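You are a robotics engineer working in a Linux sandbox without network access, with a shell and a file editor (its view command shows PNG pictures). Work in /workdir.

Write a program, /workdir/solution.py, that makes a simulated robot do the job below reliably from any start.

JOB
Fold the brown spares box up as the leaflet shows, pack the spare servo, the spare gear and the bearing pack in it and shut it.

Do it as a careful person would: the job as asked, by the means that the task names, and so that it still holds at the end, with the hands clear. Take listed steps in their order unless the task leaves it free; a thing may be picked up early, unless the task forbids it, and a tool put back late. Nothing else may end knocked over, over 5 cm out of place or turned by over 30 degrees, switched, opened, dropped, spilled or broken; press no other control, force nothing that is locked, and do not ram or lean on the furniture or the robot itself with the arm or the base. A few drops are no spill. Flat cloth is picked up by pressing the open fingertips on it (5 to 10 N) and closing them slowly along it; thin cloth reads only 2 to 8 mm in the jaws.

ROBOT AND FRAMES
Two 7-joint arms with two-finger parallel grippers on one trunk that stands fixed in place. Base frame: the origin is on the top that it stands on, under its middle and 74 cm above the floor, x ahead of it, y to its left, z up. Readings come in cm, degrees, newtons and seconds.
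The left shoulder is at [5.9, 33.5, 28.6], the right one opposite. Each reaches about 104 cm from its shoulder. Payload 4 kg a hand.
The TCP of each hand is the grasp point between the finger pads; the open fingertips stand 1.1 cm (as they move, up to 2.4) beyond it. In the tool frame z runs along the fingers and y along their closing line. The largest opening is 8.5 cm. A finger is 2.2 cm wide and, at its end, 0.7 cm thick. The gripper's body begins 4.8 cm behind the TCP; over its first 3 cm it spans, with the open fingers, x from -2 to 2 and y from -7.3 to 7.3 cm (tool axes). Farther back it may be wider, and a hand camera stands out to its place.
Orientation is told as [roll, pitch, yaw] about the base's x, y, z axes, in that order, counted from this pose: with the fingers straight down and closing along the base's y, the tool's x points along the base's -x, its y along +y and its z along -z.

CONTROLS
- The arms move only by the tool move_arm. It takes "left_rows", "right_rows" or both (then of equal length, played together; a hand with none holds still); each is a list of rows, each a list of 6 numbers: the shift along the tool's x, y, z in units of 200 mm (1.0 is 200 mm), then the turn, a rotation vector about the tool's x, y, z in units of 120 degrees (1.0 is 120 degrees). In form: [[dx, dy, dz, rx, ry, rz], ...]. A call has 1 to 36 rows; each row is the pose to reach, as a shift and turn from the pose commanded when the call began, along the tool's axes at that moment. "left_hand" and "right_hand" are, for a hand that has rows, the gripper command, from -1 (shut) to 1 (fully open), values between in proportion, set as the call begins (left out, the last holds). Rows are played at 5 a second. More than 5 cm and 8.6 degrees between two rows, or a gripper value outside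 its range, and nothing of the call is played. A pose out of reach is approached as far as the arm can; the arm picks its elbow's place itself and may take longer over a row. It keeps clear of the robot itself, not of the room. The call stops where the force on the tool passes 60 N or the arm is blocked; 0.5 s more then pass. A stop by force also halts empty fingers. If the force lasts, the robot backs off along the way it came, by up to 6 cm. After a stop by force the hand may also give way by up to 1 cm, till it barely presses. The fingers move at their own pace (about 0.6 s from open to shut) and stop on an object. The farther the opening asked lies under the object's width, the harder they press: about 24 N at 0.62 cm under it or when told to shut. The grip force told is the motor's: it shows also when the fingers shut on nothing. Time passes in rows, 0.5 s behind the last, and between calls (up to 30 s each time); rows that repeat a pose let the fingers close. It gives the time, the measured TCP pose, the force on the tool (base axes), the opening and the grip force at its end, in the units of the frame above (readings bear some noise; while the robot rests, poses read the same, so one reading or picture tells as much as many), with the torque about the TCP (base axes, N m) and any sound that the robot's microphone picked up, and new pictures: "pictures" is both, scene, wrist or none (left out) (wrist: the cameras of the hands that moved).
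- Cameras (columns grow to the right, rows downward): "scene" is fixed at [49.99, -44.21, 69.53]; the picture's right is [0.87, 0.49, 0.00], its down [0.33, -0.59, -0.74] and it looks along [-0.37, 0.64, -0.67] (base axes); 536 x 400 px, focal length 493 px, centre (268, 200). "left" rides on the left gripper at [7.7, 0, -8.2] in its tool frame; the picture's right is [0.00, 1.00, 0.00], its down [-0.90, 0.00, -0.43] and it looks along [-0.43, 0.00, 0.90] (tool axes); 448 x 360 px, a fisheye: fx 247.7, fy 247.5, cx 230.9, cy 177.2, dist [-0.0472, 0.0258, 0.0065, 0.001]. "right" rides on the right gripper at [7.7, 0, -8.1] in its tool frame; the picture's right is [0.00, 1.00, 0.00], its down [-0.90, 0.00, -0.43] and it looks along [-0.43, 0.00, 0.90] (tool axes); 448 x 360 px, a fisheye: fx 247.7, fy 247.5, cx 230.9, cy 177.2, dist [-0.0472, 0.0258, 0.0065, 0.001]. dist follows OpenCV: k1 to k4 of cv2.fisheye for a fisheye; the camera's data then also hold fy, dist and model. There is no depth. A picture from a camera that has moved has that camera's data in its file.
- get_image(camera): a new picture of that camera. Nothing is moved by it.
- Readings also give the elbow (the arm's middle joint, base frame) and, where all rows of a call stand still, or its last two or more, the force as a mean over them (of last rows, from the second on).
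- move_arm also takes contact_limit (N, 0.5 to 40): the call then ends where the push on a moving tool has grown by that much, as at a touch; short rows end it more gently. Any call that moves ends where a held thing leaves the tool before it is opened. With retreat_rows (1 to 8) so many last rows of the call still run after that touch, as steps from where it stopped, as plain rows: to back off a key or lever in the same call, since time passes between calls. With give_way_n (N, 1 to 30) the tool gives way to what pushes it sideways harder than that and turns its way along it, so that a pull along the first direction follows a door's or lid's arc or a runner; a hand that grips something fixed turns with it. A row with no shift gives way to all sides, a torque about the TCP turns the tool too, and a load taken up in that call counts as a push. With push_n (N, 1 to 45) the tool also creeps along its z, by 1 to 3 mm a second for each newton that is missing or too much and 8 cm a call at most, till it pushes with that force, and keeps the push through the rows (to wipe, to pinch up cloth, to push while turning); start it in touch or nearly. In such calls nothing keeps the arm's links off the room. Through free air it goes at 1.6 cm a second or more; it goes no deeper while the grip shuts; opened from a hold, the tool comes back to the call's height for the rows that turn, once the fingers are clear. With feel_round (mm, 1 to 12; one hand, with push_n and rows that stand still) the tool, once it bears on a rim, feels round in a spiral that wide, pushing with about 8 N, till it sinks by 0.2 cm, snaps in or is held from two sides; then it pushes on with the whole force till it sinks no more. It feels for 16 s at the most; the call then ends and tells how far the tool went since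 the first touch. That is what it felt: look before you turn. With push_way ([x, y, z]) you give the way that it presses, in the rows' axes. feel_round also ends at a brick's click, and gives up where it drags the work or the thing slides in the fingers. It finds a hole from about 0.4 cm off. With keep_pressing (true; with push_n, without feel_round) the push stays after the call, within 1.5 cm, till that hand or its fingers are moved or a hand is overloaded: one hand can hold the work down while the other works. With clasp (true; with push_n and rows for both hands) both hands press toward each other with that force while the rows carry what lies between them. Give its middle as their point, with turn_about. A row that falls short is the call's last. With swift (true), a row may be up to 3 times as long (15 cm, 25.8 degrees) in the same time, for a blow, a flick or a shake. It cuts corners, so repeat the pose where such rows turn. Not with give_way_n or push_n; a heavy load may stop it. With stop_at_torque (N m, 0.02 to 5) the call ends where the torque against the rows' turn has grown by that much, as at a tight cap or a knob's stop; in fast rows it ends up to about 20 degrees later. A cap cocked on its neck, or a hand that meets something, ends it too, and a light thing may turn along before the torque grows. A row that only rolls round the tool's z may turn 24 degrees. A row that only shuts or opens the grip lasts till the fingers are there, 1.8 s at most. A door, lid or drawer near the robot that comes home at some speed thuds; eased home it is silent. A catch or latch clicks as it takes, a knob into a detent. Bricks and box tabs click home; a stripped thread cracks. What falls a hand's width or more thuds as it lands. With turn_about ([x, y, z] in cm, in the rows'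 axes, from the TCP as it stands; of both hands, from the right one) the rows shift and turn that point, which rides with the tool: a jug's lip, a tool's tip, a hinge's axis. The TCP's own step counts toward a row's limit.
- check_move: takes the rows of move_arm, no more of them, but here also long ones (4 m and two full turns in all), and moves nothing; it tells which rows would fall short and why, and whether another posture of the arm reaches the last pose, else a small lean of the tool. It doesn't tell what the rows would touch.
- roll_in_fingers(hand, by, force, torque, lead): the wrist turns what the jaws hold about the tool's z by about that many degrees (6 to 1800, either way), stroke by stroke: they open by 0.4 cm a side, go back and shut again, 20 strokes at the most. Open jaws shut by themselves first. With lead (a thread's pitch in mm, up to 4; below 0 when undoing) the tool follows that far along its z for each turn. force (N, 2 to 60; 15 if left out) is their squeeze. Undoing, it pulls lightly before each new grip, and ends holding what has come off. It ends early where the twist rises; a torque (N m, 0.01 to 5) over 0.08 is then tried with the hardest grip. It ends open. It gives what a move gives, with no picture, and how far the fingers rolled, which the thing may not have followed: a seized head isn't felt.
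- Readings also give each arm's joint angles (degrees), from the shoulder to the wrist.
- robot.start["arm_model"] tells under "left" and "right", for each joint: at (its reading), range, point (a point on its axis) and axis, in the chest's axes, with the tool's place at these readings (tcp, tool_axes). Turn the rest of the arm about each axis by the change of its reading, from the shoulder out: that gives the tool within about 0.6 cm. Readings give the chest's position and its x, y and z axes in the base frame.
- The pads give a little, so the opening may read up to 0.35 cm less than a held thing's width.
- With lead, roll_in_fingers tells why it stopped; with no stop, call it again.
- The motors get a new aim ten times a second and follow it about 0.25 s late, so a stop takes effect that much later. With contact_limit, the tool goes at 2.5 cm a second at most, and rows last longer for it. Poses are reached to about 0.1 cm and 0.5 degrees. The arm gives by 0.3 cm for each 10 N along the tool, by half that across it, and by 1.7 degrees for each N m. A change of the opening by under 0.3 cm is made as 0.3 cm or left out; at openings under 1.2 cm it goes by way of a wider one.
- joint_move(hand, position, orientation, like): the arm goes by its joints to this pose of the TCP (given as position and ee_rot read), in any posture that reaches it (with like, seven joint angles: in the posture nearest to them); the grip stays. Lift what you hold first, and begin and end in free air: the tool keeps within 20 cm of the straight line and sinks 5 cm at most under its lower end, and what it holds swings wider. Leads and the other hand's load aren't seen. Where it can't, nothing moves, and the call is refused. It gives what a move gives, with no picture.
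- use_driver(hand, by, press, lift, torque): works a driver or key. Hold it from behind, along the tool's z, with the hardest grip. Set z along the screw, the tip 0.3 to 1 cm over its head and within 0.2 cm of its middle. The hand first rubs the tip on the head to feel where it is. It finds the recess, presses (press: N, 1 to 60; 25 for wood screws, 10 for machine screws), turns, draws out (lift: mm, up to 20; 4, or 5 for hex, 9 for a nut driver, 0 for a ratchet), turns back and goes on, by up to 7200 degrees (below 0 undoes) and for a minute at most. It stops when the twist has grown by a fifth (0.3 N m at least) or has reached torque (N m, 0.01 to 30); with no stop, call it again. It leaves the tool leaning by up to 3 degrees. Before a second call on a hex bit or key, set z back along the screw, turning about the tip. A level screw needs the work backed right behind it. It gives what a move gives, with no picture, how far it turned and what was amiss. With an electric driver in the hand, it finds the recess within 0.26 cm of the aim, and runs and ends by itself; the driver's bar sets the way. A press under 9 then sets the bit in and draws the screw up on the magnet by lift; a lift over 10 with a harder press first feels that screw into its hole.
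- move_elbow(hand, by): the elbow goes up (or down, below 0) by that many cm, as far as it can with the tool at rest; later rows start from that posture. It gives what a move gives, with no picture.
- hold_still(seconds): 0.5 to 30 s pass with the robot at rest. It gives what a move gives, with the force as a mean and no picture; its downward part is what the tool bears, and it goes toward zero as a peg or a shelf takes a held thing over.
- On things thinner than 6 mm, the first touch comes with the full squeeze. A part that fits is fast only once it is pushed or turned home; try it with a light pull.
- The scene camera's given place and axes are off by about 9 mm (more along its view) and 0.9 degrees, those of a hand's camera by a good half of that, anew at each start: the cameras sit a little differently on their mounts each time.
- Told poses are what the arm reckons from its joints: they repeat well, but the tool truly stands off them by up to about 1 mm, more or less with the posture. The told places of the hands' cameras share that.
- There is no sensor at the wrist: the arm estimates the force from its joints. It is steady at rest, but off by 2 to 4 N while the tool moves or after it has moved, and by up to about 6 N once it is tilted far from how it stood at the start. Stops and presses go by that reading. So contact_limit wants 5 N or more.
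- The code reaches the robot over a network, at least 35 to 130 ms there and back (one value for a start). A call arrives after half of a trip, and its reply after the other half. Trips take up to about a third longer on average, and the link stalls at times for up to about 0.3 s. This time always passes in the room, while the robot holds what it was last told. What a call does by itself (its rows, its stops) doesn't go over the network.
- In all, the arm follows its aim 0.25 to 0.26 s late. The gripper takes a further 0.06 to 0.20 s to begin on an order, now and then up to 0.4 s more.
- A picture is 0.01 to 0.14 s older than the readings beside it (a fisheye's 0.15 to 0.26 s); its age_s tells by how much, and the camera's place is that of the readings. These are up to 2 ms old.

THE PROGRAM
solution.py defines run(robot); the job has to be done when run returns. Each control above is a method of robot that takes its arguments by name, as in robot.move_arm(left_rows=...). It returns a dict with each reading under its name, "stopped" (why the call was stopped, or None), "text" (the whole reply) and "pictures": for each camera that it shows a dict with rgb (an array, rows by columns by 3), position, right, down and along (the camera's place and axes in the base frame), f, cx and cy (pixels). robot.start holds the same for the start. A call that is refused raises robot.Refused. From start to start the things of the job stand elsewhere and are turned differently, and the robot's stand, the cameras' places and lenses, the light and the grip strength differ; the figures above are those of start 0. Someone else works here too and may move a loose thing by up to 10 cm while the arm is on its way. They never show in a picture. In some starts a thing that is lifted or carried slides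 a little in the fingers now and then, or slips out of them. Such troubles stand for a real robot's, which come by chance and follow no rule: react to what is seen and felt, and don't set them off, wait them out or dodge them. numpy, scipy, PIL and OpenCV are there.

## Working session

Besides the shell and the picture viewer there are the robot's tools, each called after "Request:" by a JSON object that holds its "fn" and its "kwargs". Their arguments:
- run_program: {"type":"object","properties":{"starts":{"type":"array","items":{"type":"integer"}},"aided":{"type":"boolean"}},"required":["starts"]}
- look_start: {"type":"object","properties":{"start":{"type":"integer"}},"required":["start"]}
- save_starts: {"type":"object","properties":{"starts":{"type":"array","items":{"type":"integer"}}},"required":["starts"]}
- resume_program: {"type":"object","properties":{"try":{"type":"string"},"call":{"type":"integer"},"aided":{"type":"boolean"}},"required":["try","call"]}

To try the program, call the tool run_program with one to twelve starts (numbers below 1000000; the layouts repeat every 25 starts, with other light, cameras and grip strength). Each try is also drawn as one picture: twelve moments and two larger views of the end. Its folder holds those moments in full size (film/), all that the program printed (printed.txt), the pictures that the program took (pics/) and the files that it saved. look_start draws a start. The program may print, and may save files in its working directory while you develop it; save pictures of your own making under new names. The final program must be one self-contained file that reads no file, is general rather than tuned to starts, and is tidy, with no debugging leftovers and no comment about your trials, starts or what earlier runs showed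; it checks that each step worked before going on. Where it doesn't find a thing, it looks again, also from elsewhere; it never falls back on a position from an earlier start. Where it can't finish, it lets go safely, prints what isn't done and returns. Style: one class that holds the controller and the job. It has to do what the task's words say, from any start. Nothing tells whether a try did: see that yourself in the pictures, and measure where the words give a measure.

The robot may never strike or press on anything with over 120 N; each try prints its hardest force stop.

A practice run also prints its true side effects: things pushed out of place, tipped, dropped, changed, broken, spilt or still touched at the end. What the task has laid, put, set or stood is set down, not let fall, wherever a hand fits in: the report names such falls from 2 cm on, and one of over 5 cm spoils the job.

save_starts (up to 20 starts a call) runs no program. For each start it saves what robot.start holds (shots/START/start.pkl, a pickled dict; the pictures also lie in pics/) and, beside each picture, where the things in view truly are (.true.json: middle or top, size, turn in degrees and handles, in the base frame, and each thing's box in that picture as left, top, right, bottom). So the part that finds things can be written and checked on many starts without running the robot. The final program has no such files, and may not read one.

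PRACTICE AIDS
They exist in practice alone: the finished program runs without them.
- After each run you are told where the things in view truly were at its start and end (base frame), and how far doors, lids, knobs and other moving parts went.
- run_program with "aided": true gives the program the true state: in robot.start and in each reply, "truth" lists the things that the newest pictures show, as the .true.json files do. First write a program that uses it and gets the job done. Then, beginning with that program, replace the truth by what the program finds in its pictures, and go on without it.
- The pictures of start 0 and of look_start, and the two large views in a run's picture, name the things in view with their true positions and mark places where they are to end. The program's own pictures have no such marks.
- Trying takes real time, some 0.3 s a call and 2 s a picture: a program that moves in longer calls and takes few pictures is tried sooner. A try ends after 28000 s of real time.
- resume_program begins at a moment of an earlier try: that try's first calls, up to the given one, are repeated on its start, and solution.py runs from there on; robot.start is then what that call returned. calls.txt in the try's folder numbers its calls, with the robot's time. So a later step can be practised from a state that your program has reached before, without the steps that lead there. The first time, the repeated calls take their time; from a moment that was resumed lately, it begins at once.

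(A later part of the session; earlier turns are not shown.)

```bash
cd /workdir && cat src/e_see.py src/g_end.py
```

```text
    # ----------------------------------------------------------------------------------- seeing
    def robot_balls(self):
        return [np.concatenate(part) for part in zip(post_balls(), *map(self.standing_balls, HANDS))]

    def shoot(self, cameras=CAMERAS):
        """Pictures with the arms at rest, each with where the robot's parts were."""
        self.wait(0.5)
        balls = self.robot_balls()
        return [(camera, self.robot.get_image(camera=camera)["pictures"][camera], balls) for camera in cameras]

    def views_of(self, shots):
        return [make_view(camera, picture, self.gains[camera], self.mounts[camera], balls)
                for camera, picture, balls in shots]

    def peek(self, hand, spot, height, earlier):
        """Take a hand's camera over a spot, turned unlike the earlier times, which it adds to."""
        stroke = view_stroke(height)
        pose = np.array([spot[0], spot[1], 0.0])
        places, turns = self.placed(pose, stroke, slice(None))
        cost = self.reach_costs(hand, pose, stroke)[0]
        cost += shortfall(self.loose_gap(hand_balls(places[:, 0], turns[:, 0])), 4.0, 2.0)
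        for turn in earlier:
            cost += 6.0 * np.maximum(turns[:, 0, :, 0] @ turn[:, 0], 0.0)
        best = np.argmin(cost)
        if cost[best] == np.inf:
            return []
        earlier.append(turns[best, 0])
        try:
            self.go(hand, places[best, 0], turns[best, 0])
        except Unfinished:
            return []
        return self.shoot([hand])

    def lookouts(self, spot):
        """Pictures from one high place after another, those near a spot first."""
        spots = GROUND[::22, ::22].reshape(-1, 3)
        spots = spots[inside(self.table, spots) > 0]
        for place in spots[np.argsort(np.linalg.norm(spots[:, :2] - spot[:2], axis=-1))]:
            for hand in sorted(HANDS, key=lambda hand: abs(np.linalg.norm(place - SHOULDER[hand]) - 50.0)):
                shots = self.peek(hand, place, 30.0, [])
                if shots:
                    yield shots
                    break

    def survey(self):
        """Find the table, the leaflet, the blank and the items from high up."""
        shots = [(camera, picture, self.robot_balls()) for camera, picture in self.robot.start["pictures"].items()]
        for hand in HANDS:
            self.follow(hand, [self.position[hand] + 6.0 * Z, self.perch(hand)[0]])
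        shots += self.shoot(HANDS)
        for twist in (0.0, 50.0, -50.0):
            for hand in HANDS:
                self.take_posture(hand, *self.perch(hand, twist))
            shots += self.shoot()
            for camera in CAMERAS:
                self.gains[camera] = colour_gains([picture for name, picture, _ in shots if name == camera])
            views = self.views_of(shots)
            if self.map_room(views):
                break
        else:
            raise Unfinished("the table was not seen")
        self.pose = locate_box(views, self.table, {}).pose
        more = self.lookouts(self.pose)
        while not self.calibrate(views):
            shots = next(more, None)
            if shots is None:
                raise Unfinished("the blank was not found")
            views += self.views_of(shots)
            self.pose = locate_box(views, self.table, {}).pose
        self.map_room(views)                    # once more, now that the cameras' errors are known
        for name in ITEMS:
            if not self.see_item(name, views):
                self.seek_item(name)

    def map_room(self, views):
        """Note where the table, the walls and the leaflet are.  Returns whether the views show the table."""
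        table = find_table(views)
        if table is None:
            return False
        walls = find_walls(views, table)
        self.table, self.room = table, room_distances(find_leaflet(views, table, walls), walls)
        return True

    def calibrate(self, views):
        """Fit the flat blank together with the errors of the cameras' mounts.  Returns whether that worked."""
        for view in views:
            if view.camera == "scene":
                aim_mount(view, self.pose)
        fit = fit_box(views, self.pose, {}, {}, known=self.mounts)
        if is_sound(fit):
            self.pose = fit.pose
            self.mounts.update({view.camera: view.mount for view in views})
        for view in views:
            view.mount = self.mounts[view.camera]
        return is_sound(fit)

    def study_blank(self):
        """Look at the flat blank closely from several sides, to know both hand cameras well."""
        shots = []
        for hand in HANDS:
            earlier = []
            for spot, height in (((0, -8, 0), 16.0), ((0, 14, 0), 18.0), ((0, 2, 0), 22.0)):
                shots += self.peek(hand, to_world(self.pose, spot), height, earlier)
        shots += self.shoot(["scene"])
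        self.calibrate(self.views_of(shots))

    def see_item(self, name, views, sought=False):
        """Note where the views show an item, if it is sought also less clearly.  Returns whether they show it."""
        found, old = list(sightings(views, name, self.table)), self.items.get(name)
        if sought and not found and name == "spare servo" and name in self.tumbled:
            found = list(sightings(views, name, self.table, loosely=True, plain=True))
        if sought and not found:
            found = list(sightings(views, name, self.table, loosely=True))
        if not found:
            return False
        near = [(pose, doubt) for pose, doubt in found if old is not None and np.linalg.norm(pose[:2] - old[:2]) < 12.0]
        pose, doubt = min(near or found, key=lambda sighting: sighting[1])
        if old is None or sought or doubt < 0.25 or np.linalg.norm(pose[:2] - old[:2]) > 1.0 + 3.0 * doubt:
            yaw = 0.0 if old is None else old[2]
            pose[2] = 0.0 if name == "spare gear" else yaw + wrap(2 * (pose[2] - yaw)) / 2
            self.items[name] = pose
        return True

    def seek_item(self, name):
        """Look for an item from other places, the second time round as one that may have tumbled."""
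        for _ in range(2):
            for shots in self.lookouts(self.items.get(name, np.zeros(3))):
                if self.see_item(name, self.views_of(shots), sought=True):
                    return
            self.tumbled.add(name)
        raise Unfinished(f"the {name} was not found")

    def close_shots(self, name):
        """Pictures of a crease from above, one from either side of it."""
        _, crease, outward, _ = PANELS[name]
        shots = []
        for offset in (-6.0, 6.0):
            spot = to_world(self.pose, on_panel(self.angles, name, *crease) + offset * outward)
            hands = sorted(HANDS, key=lambda hand: np.linalg.norm(spot - self.position[hand]))
            tries = (self.peek(hand, spot, height, []) for height in (17.0, 28.0) for hand in hands)
            shots += next(filter(None, tries), [])
        return shots + self.shoot(["scene"])

    def look(self, step=None, likely=True, shots=None):
        """Bring the box's pose up to date and, after a step that is likely to have worked or not, its creases.

        Returns whether the arms could stay where they are for that.
        """
        guesses = [{**self.angles, **OUTCOME[step]}, self.angles][::1 if likely else -1] if step else [self.angles]
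        slopes = [0.0, self.angles["floor"]] if is_tipped(self.angles) else [0.0]
        guesses = [{**guess, "floor": slope} for slope in slopes for guess in guesses]
        names = list(ENOUGH.get(step, ()))
        views, more = self.views_of(shots or self.shoot()), self.lookouts(self.pose)
        for peeks in range(5):
            for searching in (False, True):
                fit = read_box(views, guesses, names, self.pose, self.table if searching else None)
                if is_sound(fit):
                    self.pose, self.angles = fit.pose, fit.angles
                    for name in ITEMS:
                        self.see_item(name, views)
                    return not peeks
            views = views[-3:] + self.views_of(next(more, []))
        raise Unfinished("the box was lost from sight")

    def withdraw(self):
        """Set down what is carried, let go of the card, and lift the hands off."""
        for hand in HANDS:
            self.resync(hand)
            if self.loads[hand]:
                self.touch(hand, (1.5 - self.position[hand][2]) * Z, limit=8.0, step=0.5)
            if self.loads[hand] or 0.12 < self.opening(hand) < 0.8:
                self.grip(hand, min(self.opening(hand) + 1.5, 8.5))
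        for hand in sorted(HANDS, key=lambda hand: -self.position[hand][2]):
            self.shift(hand, max(18.0 - self.position[hand][2], 0.0) * Z, contact_limit=15.0)

    def run(self):
        try:
            self.do_job()
        except Exception as trouble:            # whatever stops the job, the hands must let go safely
            unfolded = [f"fold the {name}" for stage in remaining(STAGES, self.done) for name in stage]
            unpacked = [f"pack the {name}" for name in ITEMS if name not in self.packed]
            print(f"Stopped: {trouble}.  Not done: {', '.join(unfolded + unpacked) or 'clear the hands'}.")
            self.withdraw()
        else:
            print("The box is folded, packed and shut.")


def run(robot):
    BoxPacker(robot).run()
```

Request:
{"fn": "run_program", "kwargs": {"starts": [7004,7005,7008,7009,7012,7015,7019,7022,7024,7002,7014,7023]}}

```text
start 7004: the program ran to its end; ended at 762 s after 420 calls; force stops 0; side effects: none; picture: runs/135_start7004/film.png
truly, at the start (base frame, cm): brown spares box middle [24.6, -30.2, 0.2], turned -15.0 degrees; spare servo middle [23.5, -64.4, 1.0], turned 106.0 degrees; brown spares box inside top [24.6, -30.0, 0.3], turned -15.0 degrees; spare gear middle [-0.6, -61.9, 1.0], turned 177.0 degrees; bearing pack middle [29.8, 9.6, 1.1], turned -143.0 degrees; brown spares box right lid wing middle [40.3, -13.7, 0.2], turned to 0.0 degrees (shut 90.0, open 0.0); brown spares box lid flap middle [31.9, -2.4, 0.2], turned to 0.0 degrees (shut 90.0, open 0.0); brown spares box lid middle [29.6, -11.2, 0.2], turned to -0.0 degrees (shut 90.0, open 0.0); brown spares box right back ear middle [38.8, -23.5, 0.2], turned to 0.0 degrees (shut 90.0, open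 0.0); brown spares box back wall middle [27.1, -20.4, 0.2], turned to -0.0 degrees (shut 90.0, open 0.0); brown spares box right front ear middle [33.7, -43.1, 0.2], turned to -0.0 degrees (shut 90.0, open 0.0); brown spares box left lid wing middle [19.0, -8.1, 0.2], turned to 0.0 degrees (shut 90.0, open 0.0); brown spares box right side middle [36.3, -33.2, 0.2], turned to 0.0 degrees (shut 90.0, open 0.0); brown spares box left back ear middle [15.5, -17.4, 0.2], turned to 0.0 degrees (shut 90.0, open 0.0); brown spares box inner wall middle [20.7, -45.2, 0.2], turned to -0.0 degrees (shut 90.0, open 0.0); brown spares box wall top middle [21.4, -42.6, 0.2], turned to -0.0 degrees (shut 90.0, open 0.0)
truly, at the end (base frame, cm): brown spares box middle [22.9, -30.6, 0.2], turned -14.0 degrees; spare servo middle [23.5, -64.4, 1.0], turned 106.0 degrees; brown spares box inside top [22.9, -30.4, 0.3], turned -14.0 degrees; spare gear middle [-0.6, -61.9, 1.0], turned 177.0 degrees; brown spares box right lid wing middle [38.4, -13.9, 0.2], turned to 0.3 degrees (shut 90.0, open 0.0); brown spares box right back ear middle [37.0, -23.8, 0.2], turned to 0.9 degrees (shut 90.0, open 0.0); brown spares box lid middle [27.7, -11.6, 0.2], turned to 0.1 degrees (shut 90.0, open 0.0); brown spares box back wall middle [25.3, -20.8, 0.2], turned to -0.1 degrees (shut 90.0, open 0.0); brown spares box right side middle [34.6, -33.5, 0.2], turned to 0.0 degrees (shut 90.0, open 0.0); brown spares box lid flap middle [29.9, -2.7, 0.2], turned to 0.1 degrees (shut 90.0, open 0.0); brown spares box left lid wing middle [17.0, -8.6, 0.2], turned to 0.6 degrees (shut 90.0, open 0.0); brown spares box left back ear middle [13.6, -18.0, 0.2], turned to 0.2 degrees (shut 90.0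, open 0.0); brown spares box right front ear middle [32.1, -43.5, 0.2], turned to 0.0 degrees (shut 90.0, open 0.0); brown spares box front wall middle [20.4, -40.4, 0.2], turned to 0.0 degrees (shut 90.0, open 0.0); brown spares box left side middle [11.2, -27.7, 0.2], turned to 0.1 degrees (shut 90.0, open 0.0); brown spares box wall top middle [19.8, -43.0, 0.2], turned to -0.0 degrees (shut 90.0, open 0.0)
truly, parts that move: brown spares box right lid wing turns from 90 (shut) to 0 (open) degrees: 0 at the start, 0 to 0.3 on the way, 0.3 at the end; brown spares box lid flap turns from 90 (shut) to 0 (open) degrees: 0 at the start, 0 to 0.1 on the way, 0.1 at the end; brown spares box lid turns from 90 (shut) to 0 (open) degrees: -0 at the start, -0 to 0.7 on the way, 0.1 at the end; brown spares box right back ear turns from 90 (shut) to 0 (open) degrees: 0 at the start, 0 to 1.6 on the way, 0.9 at the end; brown spares box back wall turns from 90 (shut) to 0 (open) degrees: -0 at the start, -0.2 to -0 on the way, -0.1 at the end; brown spares box right front ear turns from 90 (shut) to 0 (open) degrees: -0 at the start, -0 to -0 on the way, 0 at the end; brown spares box left lid wing turns from 90 (shut) to 0 (open) degrees: 0 at the start, 0 to 0.6 on the way, 0.6 at the end; brown spares box right side turns from 90 (shut) to 0 (open) degrees: 0 at the start, 0 to 0.1 on the way, 0 at the end
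Stopped: the left side did not stay folded.  Not done: fold the right side, fold the left side, fold the right front ear, fold the left front ear, fold the right back ear, fold the left back ear, fold the inner wall, fold the front wall, fold the wall top, fold the lid flap, fold the back wall, fold the right lid wing, fold the left lid wing, fold the lid, pack the spare servo, pack the spare gear, pack the bearing pack.

start 7005: the program ran to its end; ended at 1598 s after 847 calls; force stops 0; side effects: none; picture: runs/135_start7005/film.png
truly, at the start (base frame, cm): brown spares box middle [20.2, -8.5, 0.2], turned 166.0 degrees; spare servo middle [33.1, 15.0, 1.0], turned -37.0 degrees; brown spares box inside top [20.1, -8.6, 0.3], turned 166.0 degrees; spare gear middle [11.2, 24.6, 1.0], turned 98.0 degrees; bearing pack middle [23.4, -55.9, 1.1], turned 122.0 degrees; box leaflet middle [50.0, -18.7, 13.3], turned -93.0 degrees; brown spares box left front ear middle [34.3, -1.5, 0.2], turned to -0.0 degrees (shut 90.0, open 0.0); brown spares box left lid wing middle [26.0, -30.5, 0.2], turned to 0.0 degrees (shut 90.0, open 0.0); brown spares box inner wall middle [23.9, 6.6, 0.2], turned to 0.0 degrees (shut 90.0, open 0.0); brown spares box wall top middle [23.3, 4.0, 0.2], turned to -0.0 degrees (shut 90.0, open 0.0); brown spares box left side middle [31.9, -11.4, 0.2], turned to 0.0 degrees (shut 90.0, open 0.0); brown spares box left back ear middle [29.4, -21.1, 0.2], turned to 0.0 degrees (shut 90.0, open 0.0); brown spares box front wall middle [22.6, 1.3, 0.2], turned to -0.0 degrees (shut 90.0, open 0.0); brown spares box lid middle [15.4, -27.5, 0.2], turned to 0.0 degrees (shut 90.0, open 0.0); brown spares box lid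 flap middle [13.2, -36.4, 0.2], turned to 0.0 degrees (shut 90.0, open 0.0); brown spares box right front ear middle [10.9, 4.4, 0.2], turned to -0.0 degrees (shut 90.0, open 0.0)
truly, at the end (base frame, cm): brown spares box middle [32.3, 33.9, 0.2], turned -179.0 degrees; brown spares box inside top [32.3, 33.7, 0.3], turned -179.0 degrees; box leaflet middle [50.0, -18.7, 13.3], turned -93.0 degrees
truly, parts that move: brown spares box left front ear turns from 90 (shut) to 0 (open) degrees: -0 at the start, -12.5 to 156.1 on the way, 89.6 at the end; brown spares box left lid wing turns from 90 (shut) to 0 (open) degrees: 0 at the start, 0 to 159.3 on the way, 94.7 at the end; brown spares box inner wall turns from 90 (shut) to 0 (open) degrees: 0 at the start, -0.4 to 125 on the way, 91.8 at the end; brown spares box wall top turns from 90 (shut) to 0 (open) degrees: -0 at the start, -0 to 90.9 on the way, 87.4 at the end; brown spares box left side turns from 90 (shut) to 0 (open) degrees: 0 at the start, 0 to 140.5 on the way, 89.7 at the end; brown spares box left back ear turns from 90 (shut) to 0 (open) degrees: 0 at the start, -12.5 to 156.5 on the way, 89.4 at the end; brown spares box front wall turns from 90 (shut) to 0 (open) degrees: -0 at the start, -0.3 to 91.4 on the way, 89.4 at the end; brown spares box lid turns from 90 (shut) to 0 (open) degrees: 0 at the start, -0.6 to 94.9 on the way, 94.9 at the end
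The box is folded, packed and shut.

start 7008: the program ran to its end; ended at 1419 s after 806 calls; force stops 0; side effects: none; picture: runs/135_start7008/film.png
truly, at the start (base frame, cm): brown spares box middle [25.0, 13.7, 0.2], turned 1.0 degrees; spare servo middle [29.3, -24.5, 1.0], turned -69.0 degrees; brown spares box inside top [25.0, 13.9, 0.3], turned 1.0 degrees; spare gear middle [24.6, -12.7, 1.0], turned 172.0 degrees; bearing pack middle [21.1, 67.6, 1.1], turned -98.0 degrees; brown spares box right front ear middle [37.3, 3.8, 0.2], turned to -0.0 degrees (shut 90.0, open 0.0); brown spares box inner wall middle [25.4, -1.8, 0.2], turned to 0.0 degrees (shut 90.0, open 0.0); brown spares box wall top middle [25.3, 0.9, 0.2], turned to -0.0 degrees (shut 90.0, open 0.0); brown spares box front wall middle [25.2, 3.6, 0.2], turned to -0.0 degrees (shut 90.0, open 0.0); brown spares box right side middle [37.0, 14.0, 0.2], turned to 0.0 degrees (shut 90.0, open 0.0); brown spares box right lid wing middle [35.5, 33.9, 0.2], turned to 0.0 degrees (shut 90.0, open 0.0); brown spares box right back ear middle [36.8, 24.0, 0.2], turned to 0.0 degrees (shut 90.0, open 0.0); brown spares box left front ear middle [13.2, 3.2, 0.2], turned to -0.0 degrees (shut 90.0, open 0.0); brown spares box lid flap middle [24.3, 42.4, 0.2], turned to 0.0 degrees (shut 90.0, open 0.0); brown spares box back wall middle [24.7, 23.8, 0.2], turned to -0.0 degrees (shut 90.0, open 0.0); brown spares box left side middle [12.9, 13.4, 0.2], turned to 0.0 degrees (shut 90.0, open 0.0)
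truly, at the end (base frame, cm): brown spares box inside top [34.3, -26.4, 0.3], turned 1.0 degrees
truly, parts that move: brown spares box right front ear turns from 90 (shut) to 0 (open) degrees: -0 at the start, -20.6 to 159.8 on the way, 89.6 at the end; brown spares box inner wall turns from 90 (shut) to 0 (open) degrees: 0 at the start, 0 to 125.1 on the way, 94.8 at the end; brown spares box wall top turns from 90 (shut) to 0 (open) degrees: -0 at the start, -2.1 to 90 on the way, 85.5 at the end; brown spares box front wall turns from 90 (shut) to 0 (open) degrees: -0 at the start, -0.7 to 91.3 on the way, 89.5 at the end; brown spares box right side turns from 90 (shut) to 0 (open) degrees: 0 at the start, 0 to 143.5 on the way, 89.8 at the end; brown spares box right lid wing turns from 90 (shut) to 0 (open) degrees: 0 at the start, 0 to 161.2 on the way, 95.5 at the end; brown spares box right back ear turns from 90 (shut) to 0 (open) degrees: 0 at the start, -20.6 to 157.1 on the way, 89.4 at the end; brown spares box left front ear turns from 90 (shut) to 0 (open) degrees: -0 at the start, -8.4 to 157.4 on the way, 89.6 at the end
The box is folded, packed and shut.

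start 7009: the program ran to its end; ended at 1349 s after 757 calls; force stops 0; side effects: none; picture: runs/135_start7009/film.png
truly, at the start (base frame, cm): brown spares box middle [26.1, -26.3, 0.2], turned -20.0 degrees; spare servo middle [26.2, -51.5, 1.0], turned 91.0 degrees; brown spares box inside top [26.2, -26.2, 0.3], turned -20.0 degrees; spare gear middle [21.9, -61.0, 1.0], turned 47.0 degrees; bearing pack middle [8.9, 15.2, 1.1], turned -118.0 degrees; brown spares box lid middle [32.7, -7.8, 0.2], turned to 0.0 degrees (shut 90.0, open 0.0); brown spares box lid flap middle [35.8, 0.7, 0.2], turned to 0.0 degrees (shut 90.0, open 0.0); brown spares box right lid wing middle [43.2, -11.2, 0.2], turned to 0.0 degrees (shut 90.0, open 0.0); brown spares box back wall middle [29.5, -16.8, 0.2], turned to -0.0 degrees (shut 90.0, open 0.0); brown spares box left lid wing middle [22.4, -3.8, 0.2], turned to 0.0 degrees (shut 90.0, open 0.0); brown spares box right back ear middle [40.8, -20.9, 0.2], turned to 0.0 degrees (shut 90.0, open 0.0); brown spares box left back ear middle [18.1, -12.8, 0.2], turned to 0.0 degrees (shut 90.0, open 0.0); brown spares box right front ear middle [34.0, -40.0, 0.2], turned to -0.0 degrees (shut 90.0, open 0.0); brown spares box right side middle [37.5, -30.4, 0.2], turned to 0.0 degrees (shut 90.0, open 0.0); brown spares box left side middle [14.7, -22.3, 0.2], turned to 0.0 degrees (shut 90.0, open 0.0); brown spares box inner wall middle [20.9, -40.9, 0.2], turned to 0.0 degrees (shut 90.0, open 0.0)
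truly, at the end (base frame, cm): 
truly, parts that move: brown spares box lid turns from 90 (shut) to 0 (open) degrees: 0 at the start, -0.3 to 94.8 on the way, 94.8 at the end; brown spares box lid flap turns from 90 (shut) to 0 (open) degrees: 0 at the start, 0 to 96.6 on the way, 83.5 at the end; brown spares box right lid wing turns from 90 (shut) to 0 (open) degrees: 0 at the start, 0 to 161 on the way, 95.4 at the end; brown spares box back wall turns from 90 (shut) to 0 (open) degrees: -0 at the start, -0.1 to 90.6 on the way, 87.5 at the end; brown spares box left lid wing turns from 90 (shut) to 0 (open) degrees: 0 at the start, 0 to 156.5 on the way, 92.8 at the end; brown spares box right back ear turns from 90 (shut) to 0 (open) degrees: 0 at the start, -13.1 to 158.5 on the way, 89.4 at the end; brown spares box left back ear turns from 90 (shut) to 0 (open) degrees: 0 at the start, -5.2 to 160.4 on the way, 89.4 at the end; brown spares box right front ear turns from 90 (shut) to 0 (open) degrees: -0 at the start, -13.1 to 161 on the way, 89.6 at the end
The box is folded, packed and shut.

start 7012: the program ran to its end; ended at 1447 s after 810 calls; force stops 0; side effects: none; picture: runs/135_start7012/film.png
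truly, at the start (base frame, cm): brown spares box middle [23.5, -25.2, 0.2], turned 12.0 degrees; spare servo middle [26.6, -60.3, 1.0], turned 134.0 degrees; brown spares box inside top [23.4, -25.0, 0.3], turned 12.0 degrees; spare gear middle [27.5, -48.9, 1.0], turned -12.0 degrees; bearing pack middle [10.3, 21.7, 1.1], turned 90.0 degrees; brown spares box inner wall middle [26.6, -40.4, 0.2], turned to 0.0 degrees (shut 90.0, open 0.0); brown spares box right front ear middle [37.4, -32.7, 0.2], turned to -0.0 degrees (shut 90.0, open 0.0); brown spares box wall top middle [26.1, -37.7, 0.2], turned to -0.0 degrees (shut 90.0, open 0.0); brown spares box front wall middle [25.5, -35.1, 0.2], turned to -0.0 degrees (shut 90.0, open 0.0); brown spares box right back ear middle [33.2, -12.9, 0.2], turned to 0.0 degrees (shut 90.0, open 0.0); brown spares box right side middle [35.3, -22.7, 0.2], turned to 0.0 degrees (shut 90.0, open 0.0); brown spares box right lid wing middle [30.1, -3.4, 0.2], turned to 0.0 degrees (shut 90.0, open 0.0); brown spares box left front ear middle [13.8, -37.7, 0.2], turned to -0.0 degrees (shut 90.0, open 0.0); brown spares box back wall middle [21.4, -15.3, 0.2], turned to -0.0 degrees (shut 90.0, open 0.0); brown spares box lid middle [19.4, -6.0, 0.2], turned to 0.0 degrees (shut 90.0, open 0.0)
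truly, at the end (base frame, cm): 
truly, parts that move: brown spares box inner wall turns from 90 (shut) to 0 (open) degrees: 0 at the start, 0 to 125.2 on the way, 94 at the end; brown spares box right front ear turns from 90 (shut) to 0 (open) degrees: -0 at the start, -14.2 to 161.3 on the way, 89.6 at the end; brown spares box wall top turns from 90 (shut) to 0 (open) degrees: -0 at the start, -1.5 to 89.9 on the way, 86.1 at the end; brown spares box front wall turns from 90 (shut) to 0 (open) degrees: -0 at the start, -0.7 to 91.4 on the way, 89.5 at the end; brown spares box right back ear turns from 90 (shut) to 0 (open) degrees: 0 at the start, -14.2 to 158.8 on the way, 89.4 at the end; brown spares box right side turns from 90 (shut) to 0 (open) degrees: 0 at the start, 0 to 141.3 on the way, 90 at the end; brown spares box right lid wing turns from 90 (shut) to 0 (open) degrees: 0 at the start, 0 to 156.2 on the way, 92.6 at the end; brown spares box left front ear turns from 90 (shut) to 0 (open) degrees: -0 at the start, -10.7 to 159.9 on the way, 89.6 at the end
The box is folded, packed and shut.

start 7015: the program ran to its end; ended at 1556 s after 918 calls; force stops 0; side effects: none; picture: runs/135_start7015/film.png
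truly, at the start (base frame, cm): brown spares box middle [17.2, -12.7, 0.2], turned 21.0 degrees; spare servo middle [17.1, -41.4, 1.0], turned 6.0 degrees; brown spares box inside top [17.2, -12.5, 0.3], turned 21.0 degrees; spare gear middle [24.8, -49.9, 1.0], turned 98.0 degrees; bearing pack middle [24.4, 26.4, 1.1], turned 161.0 degrees; brown spares box right side middle [28.5, -8.4, 0.2], turned to 0.0 degrees (shut 90.0, open 0.0); brown spares box right front ear middle [32.2, -17.9, 0.2], turned to -0.0 degrees (shut 90.0, open 0.0); brown spares box right back ear middle [24.9, 1.0, 0.2], turned to 0.0 degrees (shut 90.0, open 0.0)
truly, at the end (base frame, cm): 
truly, parts that move: brown spares box right side turns from 90 (shut) to 0 (open) degrees: 0 at the start, 0 to 139.8 on the way, 89.7 at the end; brown spares box right front ear turns from 90 (shut) to 0 (open) degrees: -0 at the start, -11 to 159.3 on the way, 89.6 at the end; brown spares box right back ear turns from 90 (shut) to 0 (open) degrees: 0 at the start, -11 to 155.3 on the way, 89.4 at the end; brown spares box inner wall turns from 90 (shut) to 0 (open) degrees: 0 at the start, 0 to 125.1 on the way, 94.5 at the end; brown spares box wall top turns from 90 (shut) to 0 (open) degrees: -0 at the start, -2.1 to 90.2 on the way, 85.4 at the end; brown spares box left front ear turns from 90 (shut) to 0 (open) degrees: -0 at the start, -5.1 to 156.4 on the way, 89.6 at the end; brown spares box front wall turns from 90 (shut) to 0 (open) degrees: -0 at the start, -0 to 91.2 on the way, 89.5 at the end; brown spares box left side turns from 90 (shut) to 0 (open) degrees: 0 at the start, 0 to 137 on the way, 89.6 at the end
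The box is folded, packed and shut.

start 7019: the program ran to its end; ended at 1474 s after 820 calls; force stops 0; side effects: none; picture: runs/135_start7019/film.png
truly, at the start (base frame, cm): brown spares box middle [12.1, 14.6, 0.2], turned -4.0 degrees; spare servo middle [23.1, -25.3, 1.0], turned -91.0 degrees; brown spares box inside top [12.1, 14.8, 0.3], turned -4.0 degrees; spare gear middle [16.0, -18.2, 1.0], turned 5.0 degrees; bearing pack middle [30.1, 54.3, 1.1], turned -180.0 degrees; brown spares box right front ear middle [23.5, 3.6, 0.2], turned to -0.0 degrees (shut 90.0, open 0.0); brown spares box right side middle [24.1, 13.8, 0.2], turned to 0.0 degrees (shut 90.0, open 0.0); brown spares box right lid wing middle [24.4, 33.8, 0.2], turned to 0.0 degrees (shut 90.0, open 0.0); brown spares box wall top middle [11.3, 1.8, 0.2], turned to -0.0 degrees (shut 90.0, open 0.0); brown spares box inner wall middle [11.1, -0.9, 0.2], turned to 0.0 degrees (shut 90.0, open 0.0); brown spares box front wall middle [11.5, 4.5, 0.2], turned to -0.0 degrees (shut 90.0, open 0.0); brown spares box right back ear middle [24.7, 23.8, 0.2], turned to 0.0 degrees (shut 90.0, open 0.0); brown spares box lid flap middle [13.9, 43.3, 0.2], turned to 0.0 degrees (shut 90.0, open 0.0)
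truly, at the end (base frame, cm): 
truly, parts that move: brown spares box right front ear turns from 90 (shut) to 0 (open) degrees: -0 at the start, -13.6 to 161.2 on the way, 89.6 at the end; brown spares box right side turns from 90 (shut) to 0 (open) degrees: 0 at the start, 0 to 141.1 on the way, 89.7 at the end; brown spares box right lid wing turns from 90 (shut) to 0 (open) degrees: 0 at the start, 0 to 160.7 on the way, 95.5 at the end; brown spares box wall top turns from 90 (shut) to 0 (open) degrees: -0 at the start, -2 to 90.7 on the way, 85.1 at the end; brown spares box inner wall turns from 90 (shut) to 0 (open) degrees: 0 at the start, 0 to 125.7 on the way, 95.2 at the end; brown spares box front wall turns from 90 (shut) to 0 (open) degrees: -0 at the start, -0.5 to 91.1 on the way, 89.5 at the end; brown spares box right back ear turns from 90 (shut) to 0 (open) degrees: 0 at the start, -13.6 to 158.1 on the way, 89.4 at the end; brown spares box lid flap turns from 90 (shut) to 0 (open) degrees: 0 at the start, 0 to 97.4 on the way, 83.2 at the end
The box is folded, packed and shut.

start 7022: the program ran to its end; ended at 1520 s after 819 calls; force stops 0; side effects: none; picture: runs/135_start7022/film.png
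truly, at the start (base frame, cm): brown spares box middle [25.5, -21.3, 0.2], turned 12.0 degrees; spare servo middle [25.2, -60.3, 1.0], turned 97.0 degrees; brown spares box inside top [25.4, -21.1, 0.3], turned 12.0 degrees; spare gear middle [26.5, -52.2, 1.0], turned 30.0 degrees; bearing pack middle [26.1, 18.0, 1.1], turned -119.0 degrees; brown spares box inner wall middle [28.7, -36.5, 0.2], turned to 0.0 degrees (shut 90.0, open 0.0); brown spares box right front ear middle [39.4, -28.8, 0.2], turned to -0.0 degrees (shut 90.0, open 0.0); brown spares box wall top middle [28.1, -33.8, 0.2], turned to -0.0 degrees (shut 90.0, open 0.0); brown spares box front wall middle [27.5, -31.1, 0.2], turned to -0.0 degrees (shut 90.0, open 0.0); brown spares box right back ear middle [35.2, -9.0, 0.2], turned to 0.0 degrees (shut 90.0, open 0.0); brown spares box right side middle [37.3, -18.8, 0.2], turned to 0.0 degrees (shut 90.0, open 0.0); brown spares box right lid wing middle [32.1, 0.5, 0.2], turned to 0.0 degrees (shut 90.0, open 0.0); brown spares box left front ear middle [15.8, -33.8, 0.2], turned to -0.0 degrees (shut 90.0, open 0.0); brown spares box back wall middle [23.4, -11.4, 0.2], turned to -0.0 degrees (shut 90.0, open 0.0); brown spares box lid middle [21.4, -2.1, 0.2], turned to 0.0 degrees (shut 90.0, open 0.0); brown spares box left side middle [13.6, -23.8, 0.2], turned to 0.0 degrees (shut 90.0, open 0.0)
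truly, at the end (base frame, cm): 
truly, parts that move: brown spares box inner wall turns from 90 (shut) to 0 (open) degrees: 0 at the start, 0 to 125.7 on the way, 95.6 at the end; brown spares box right front ear turns from 90 (shut) to 0 (open) degrees: -0 at the start, -18.2 to 160.8 on the way, 89.6 at the end; brown spares box wall top turns from 90 (shut) to 0 (open) degrees: -0 at the start, -1.1 to 90.3 on the way, 84.9 at the end; brown spares box front wall turns from 90 (shut) to 0 (open) degrees: -0 at the start, -0.9 to 91.3 on the way, 89.5 at the end; brown spares box right back ear turns from 90 (shut) to 0 (open) degrees: 0 at the start, -18.1 to 158.9 on the way, 89.4 at the end; brown spares box right side turns from 90 (shut) to 0 (open) degrees: 0 at the start, 0 to 142.6 on the way, 89.9 at the end; brown spares box right lid wing turns from 90 (shut) to 0 (open) degrees: 0 at the start, 0 to 158.5 on the way, 94 at the end; brown spares box left front ear turns from 90 (shut) to 0 (open) degrees: -0 at the start, -6.3 to 155.7 on the way, 89.6 at the end
The box is folded, packed and shut.

start 7024: the program ran to its end; ended at 1496 s after 844 calls; force stops 0; side effects: none; picture: runs/135_start7024/film.png
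truly, at the start (base frame, cm): brown spares box middle [21.9, -30.2, 0.2], turned 3.0 degrees; spare servo middle [31.6, -60.2, 1.0], turned 152.0 degrees; brown spares box inside top [21.9, -30.0, 0.3], turned 3.0 degrees; spare gear middle [13.2, -70.6, 1.0], turned -74.0 degrees; bearing pack middle [6.4, 11.5, 1.1], turned 105.0 degrees; brown spares box right front ear middle [34.5, -39.9, 0.2], turned to -0.0 degrees (shut 90.0, open 0.0); brown spares box right lid wing middle [32.0, -9.8, 0.2], turned to 0.0 degrees (shut 90.0, open 0.0); brown spares box right back ear middle [33.5, -19.6, 0.2], turned to 0.0 degrees (shut 90.0, open 0.0); brown spares box lid flap middle [20.6, -1.5, 0.2], turned to 0.0 degrees (shut 90.0, open 0.0); brown spares box lid middle [21.0, -10.6, 0.2], turned to 0.0 degrees (shut 90.0, open 0.0); brown spares box inner wall middle [22.7, -45.7, 0.2], turned to 0.0 degrees (shut 90.0, open 0.0); brown spares box right side middle [34.0, -29.6, 0.2], turned to 0.0 degrees (shut 90.0, open 0.0); brown spares box wall top middle [22.6, -43.0, 0.2], turned to -0.0 degrees (shut 90.0, open 0.0); brown spares box front wall middle [22.4, -40.3, 0.2], turned to -0.0 degrees (shut 90.0, open 0.0); brown spares box back wall middle [21.5, -20.1, 0.2], turned to -0.0 degrees (shut 90.0, open 0.0); brown spares box left lid wing middle [10.0, -10.8, 0.2], turned to 0.0 degrees (shut 90.0, open 0.0)
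truly, at the end (base frame, cm): 
truly, parts that move: brown spares box right front ear turns from 90 (shut) to 0 (open) degrees: -0 at the start, -18.1 to 161.5 on the way, 89.6 at the end; brown spares box right lid wing turns from 90 (shut) to 0 (open) degrees: 0 at the start, 0 to 158.9 on the way, 94.5 at the end; brown spares box right back ear turns from 90 (shut) to 0 (open) degrees: 0 at the start, -18 to 159.9 on the way, 89.4 at the end; brown spares box lid flap turns from 90 (shut) to 0 (open) degrees: 0 at the start, 0 to 97.5 on the way, 83.9 at the end; brown spares box lid turns from 90 (shut) to 0 (open) degrees: 0 at the start, -0.7 to 94.7 on the way, 94.7 at the end; brown spares box inner wall turns from 90 (shut) to 0 (open) degrees: 0 at the start, 0 to 125.5 on the way, 94.2 at the end; brown spares box right side turns from 90 (shut) to 0 (open) degrees: 0 at the start, 0 to 142.5 on the way, 90 at the end; brown spares box wall top turns from 90 (shut) to 0 (open) degrees: -0 at the start, -2 to 91.3 on the way, 85.8 at the end
The box is folded, packed and shut.

start 7002: the program ran to its end; ended at 1658 s after 1031 calls; force stops 0; side effects: none; picture: runs/135_start7002/film.png
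truly, at the start (base frame, cm): brown spares box middle [16.3, 16.0, 0.2], turned 176.0 degrees; spare servo middle [15.5, 42.8, 1.0], turned -163.0 degrees; brown spares box inside top [16.2, 15.9, 0.3], turned 176.0 degrees; spare gear middle [7.9, 56.5, 1.0], turned -140.0 degrees; bearing pack middle [16.5, -24.0, 1.1], turned -45.0 degrees; box leaflet middle [43.7, 15.2, 13.3], turned -103.0 degrees; brown spares box left back ear middle [27.6, 5.3, 0.2], turned to 0.0 degrees (shut 90.0, open 0.0); brown spares box left lid wing middle [26.0, -4.6, 0.2], turned to 0.0 degrees (shut 90.0, open 0.0); brown spares box left side middle [28.3, 15.3, 0.2], turned to 0.0 degrees (shut 90.0, open 0.0); brown spares box back wall middle [15.6, 6.0, 0.2], turned to -0.0 degrees (shut 90.0, open 0.0); brown spares box lid middle [15.0, -3.5, 0.2], turned to 0.0 degrees (shut 90.0, open 0.0); brown spares box left front ear middle [28.9, 25.5, 0.2], turned to -0.0 degrees (shut 90.0, open 0.0); brown spares box lid flap middle [14.4, -12.6, 0.2], turned to 0.0 degrees (shut 90.0, open 0.0)
truly, at the end (base frame, cm): brown spares box middle [25.2, -25.8, 0.2], turned -139.0 degrees; spare servo middle [27.8, -21.4, 1.3], turned 59.0 degrees; brown spares box inside top [25.3, -26.0, 0.3], turned -139.0 degrees; spare gear middle [27.5, -28.1, 1.3], turned 13.0 degrees; bearing pack middle [37.8, 46.0, 1.1], turned 0.0 degrees
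truly, parts that move: brown spares box left back ear turns from 90 (shut) to 0 (open) degrees: 0 at the start, -15 to 154.6 on the way, 90.9 at the end; brown spares box left lid wing turns from 90 (shut) to 0 (open) degrees: 0 at the start, 0 to 158.6 on the way, 95.1 at the end; brown spares box left side turns from 90 (shut) to 0 (open) degrees: 0 at the start, 0 to 141.7 on the way, 89.8 at the end; brown spares box back wall turns from 90 (shut) to 0 (open) degrees: -0 at the start, -0.1 to 90.5 on the way, 38.1 at the end; brown spares box lid turns from 90 (shut) to 0 (open) degrees: 0 at the start, -0.2 to 15.2 on the way, 1.2 at the end; brown spares box left front ear turns from 90 (shut) to 0 (open) degrees: -0 at the start, -15 to 159.1 on the way, 89.6 at the end; brown spares box lid flap turns from 90 (shut) to 0 (open) degrees: 0 at the start, 0 to 99.4 on the way, 51.9 at the end; brown spares box right lid wing turns from 90 (shut) to 0 (open) degrees: 0 at the start, 0 to 157.8 on the way, 94.5 at the end
Stopped: the bearing pack could not be packed.  Not done: fold the lid, pack the bearing pack.

start 7014: the program ran to its end; ended at 1439 s after 805 calls; force stops 0; side effects: none; picture: runs/135_start7014/film.png
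truly, at the start (base frame, cm): brown spares box middle [26.5, 35.7, 0.2], turned 123.0 degrees; spare servo middle [47.8, 50.7, 1.0], turned 21.0 degrees; brown spares box inside top [26.4, 35.6, 0.3], turned 123.0 degrees; spare gear middle [25.0, 57.5, 1.0], turned -45.0 degrees; bearing pack middle [3.2, -9.8, 1.1], turned 153.0 degrees; box leaflet middle [31.8, 1.8, 13.3], turned -149.0 degrees; brown spares box left back ear middle [24.6, 20.2, 0.2], turned to 0.0 degrees (shut 90.0, open 0.0); brown spares box left side middle [33.0, 25.6, 0.2], turned to 0.0 degrees (shut 90.0, open 0.0); brown spares box inner wall middle [39.6, 44.1, 0.2], turned to 0.0 degrees (shut 90.0, open 0.0); brown spares box wall top middle [37.3, 42.6, 0.2], turned to -0.0 degrees (shut 90.0, open 0.0); brown spares box left lid wing middle [15.7, 15.7, 0.2], turned to 0.0 degrees (shut 90.0, open 0.0); brown spares box right front ear middle [28.7, 51.4, 0.2], turned to -0.0 degrees (shut 90.0, open 0.0); brown spares box front wall middle [35.0, 41.1, 0.2], turned to -0.0 degrees (shut 90.0, open 0.0); brown spares box left front ear middle [41.7, 31.1, 0.2], turned to -0.0 degrees (shut 90.0, open 0.0); brown spares box back wall middle [18.1, 30.3, 0.2], turned to -0.0 degrees (shut 90.0, open 0.0); brown spares box right side middle [20.0, 45.9, 0.2], turned to 0.0 degrees (shut 90.0, open 0.0)
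truly, at the end (base frame, cm): brown spares box inside top [26.9, 27.2, 0.3], turned -44.0 degrees; box leaflet middle [31.8, 1.8, 13.3], turned -149.0 degrees; brown spares box right side middle [33.7, 20.4, 2.6], turned to 90.1 degrees (shut 90.0, open 0.0); brown spares box wall top middle [21.7, 21.7, 5.0], turned to 85.9 degrees (shut 90.0, open 0.0); brown spares box right lid wing middle [33.7, 21.1, 2.8], turned to 94.1 degrees (shut 90.0, open 0.0); brown spares box front wall middle [21.5, 21.5, 2.6], turned to 89.4 degrees (shut 90.0, open 0.0); brown spares box inner wall middle [21.9, 22.0, 2.6], turned to 93.8 degrees (shut 90.0, open 0.0)
truly, parts that move: brown spares box left back ear turns from 90 (shut) to 0 (open) degrees: 0 at the start, -13.2 to 153.7 on the way, 89.5 at the end; brown spares box left side turns from 90 (shut) to 0 (open) degrees: 0 at the start, 0 to 140.9 on the way, 89.6 at the end; brown spares box inner wall turns from 90 (shut) to 0 (open) degrees: 0 at the start, 0 to 125.3 on the way, 93.8 at the end; brown spares box wall top turns from 90 (shut) to 0 (open) degrees: -0 at the start, -2.1 to 90 on the way, 85.9 at the end; brown spares box left lid wing turns from 90 (shut) to 0 (open) degrees: 0 at the start, 0 to 155.3 on the way, 92.1 at the end; brown spares box right front ear turns from 90 (shut) to 0 (open) degrees: -0 at the start, -9.6 to 153.1 on the way, 89.6 at the end; brown spares box front wall turns from 90 (shut) to 0 (open) degrees: -0 at the start, -0.7 to 91.2 on the way, 89.4 at the end; brown spares box left front ear turns from 90 (shut) to 0 (open) degrees: -0 at the start, -13.2 to 157.5 on the way, 89.6 at the end
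The box is folded, packed and shut.

start 7023: the program ran to its end; ended at 1705 s after 944 calls; force stops 0; side effects: none; picture: runs/135_start7023/film.png
truly, at the start (base frame, cm): brown spares box middle [10.7, 16.8, 0.2], turned -165.0 degrees; spare servo middle [17.4, 42.6, 1.0], turned 40.0 degrees; brown spares box inside top [10.8, 16.7, 0.3], turned -165.0 degrees; spare gear middle [15.3, 54.2, 1.0], turned 120.0 degrees; bearing pack middle [25.0, -17.1, 1.1], turned 173.0 degrees; box leaflet middle [41.9, 5.5, 13.3], turned -88.0 degrees; brown spares box left lid wing middle [26.7, 0.5, 0.2], turned to 0.0 degrees (shut 90.0, open 0.0); brown spares box left back ear middle [25.0, 10.4, 0.2], turned to 0.0 degrees (shut 90.0, open 0.0); brown spares box left side middle [22.4, 20.0, 0.2], turned to 0.0 degrees (shut 90.0, open 0.0); brown spares box lid middle [15.9, -2.1, 0.2], turned to 0.0 degrees (shut 90.0, open 0.0); brown spares box lid flap middle [18.4, -10.9, 0.2], turned to 0.0 degrees (shut 90.0, open 0.0); brown spares box back wall middle [13.4, 7.1, 0.2], turned to -0.0 degrees (shut 90.0, open 0.0)
truly, at the end (base frame, cm): brown spares box inside top [27.5, -30.4, 0.3], turned -165.0 degrees; box leaflet middle [41.9, 5.5, 13.3], turned -88.0 degrees
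truly, parts that move: brown spares box left lid wing turns from 90 (shut) to 0 (open) degrees: 0 at the start, 0 to 157.7 on the way, 93.6 at the end; brown spares box left back ear turns from 90 (shut) to 0 (open) degrees: 0 at the start, -12.7 to 151 on the way, 89.4 at the end; brown spares box left side turns from 90 (shut) to 0 (open) degrees: 0 at the start, 0 to 140.6 on the way, 89.6 at the end; brown spares box lid turns from 90 (shut) to 0 (open) degrees: 0 at the start, -0.2 to 94.7 on the way, 94.7 at the end; brown spares box lid flap turns from 90 (shut) to 0 (open) degrees: 0 at the start, 0 to 100.6 on the way, 84.7 at the end; brown spares box back wall turns from 90 (shut) to 0 (open) degrees: -0 at the start, -0.2 to 90.5 on the way, 87.5 at the end; brown spares box right lid wing turns from 90 (shut) to 0 (open) degrees: 0 at the start, 0 to 157.6 on the way, 93.5 at the end; brown spares box right back ear turns from 90 (shut) to 0 (open) degrees: 0 at the start, -10.1 to 156.6 on the way, 89.5 at the end
The box is folded, packed and shut.
```

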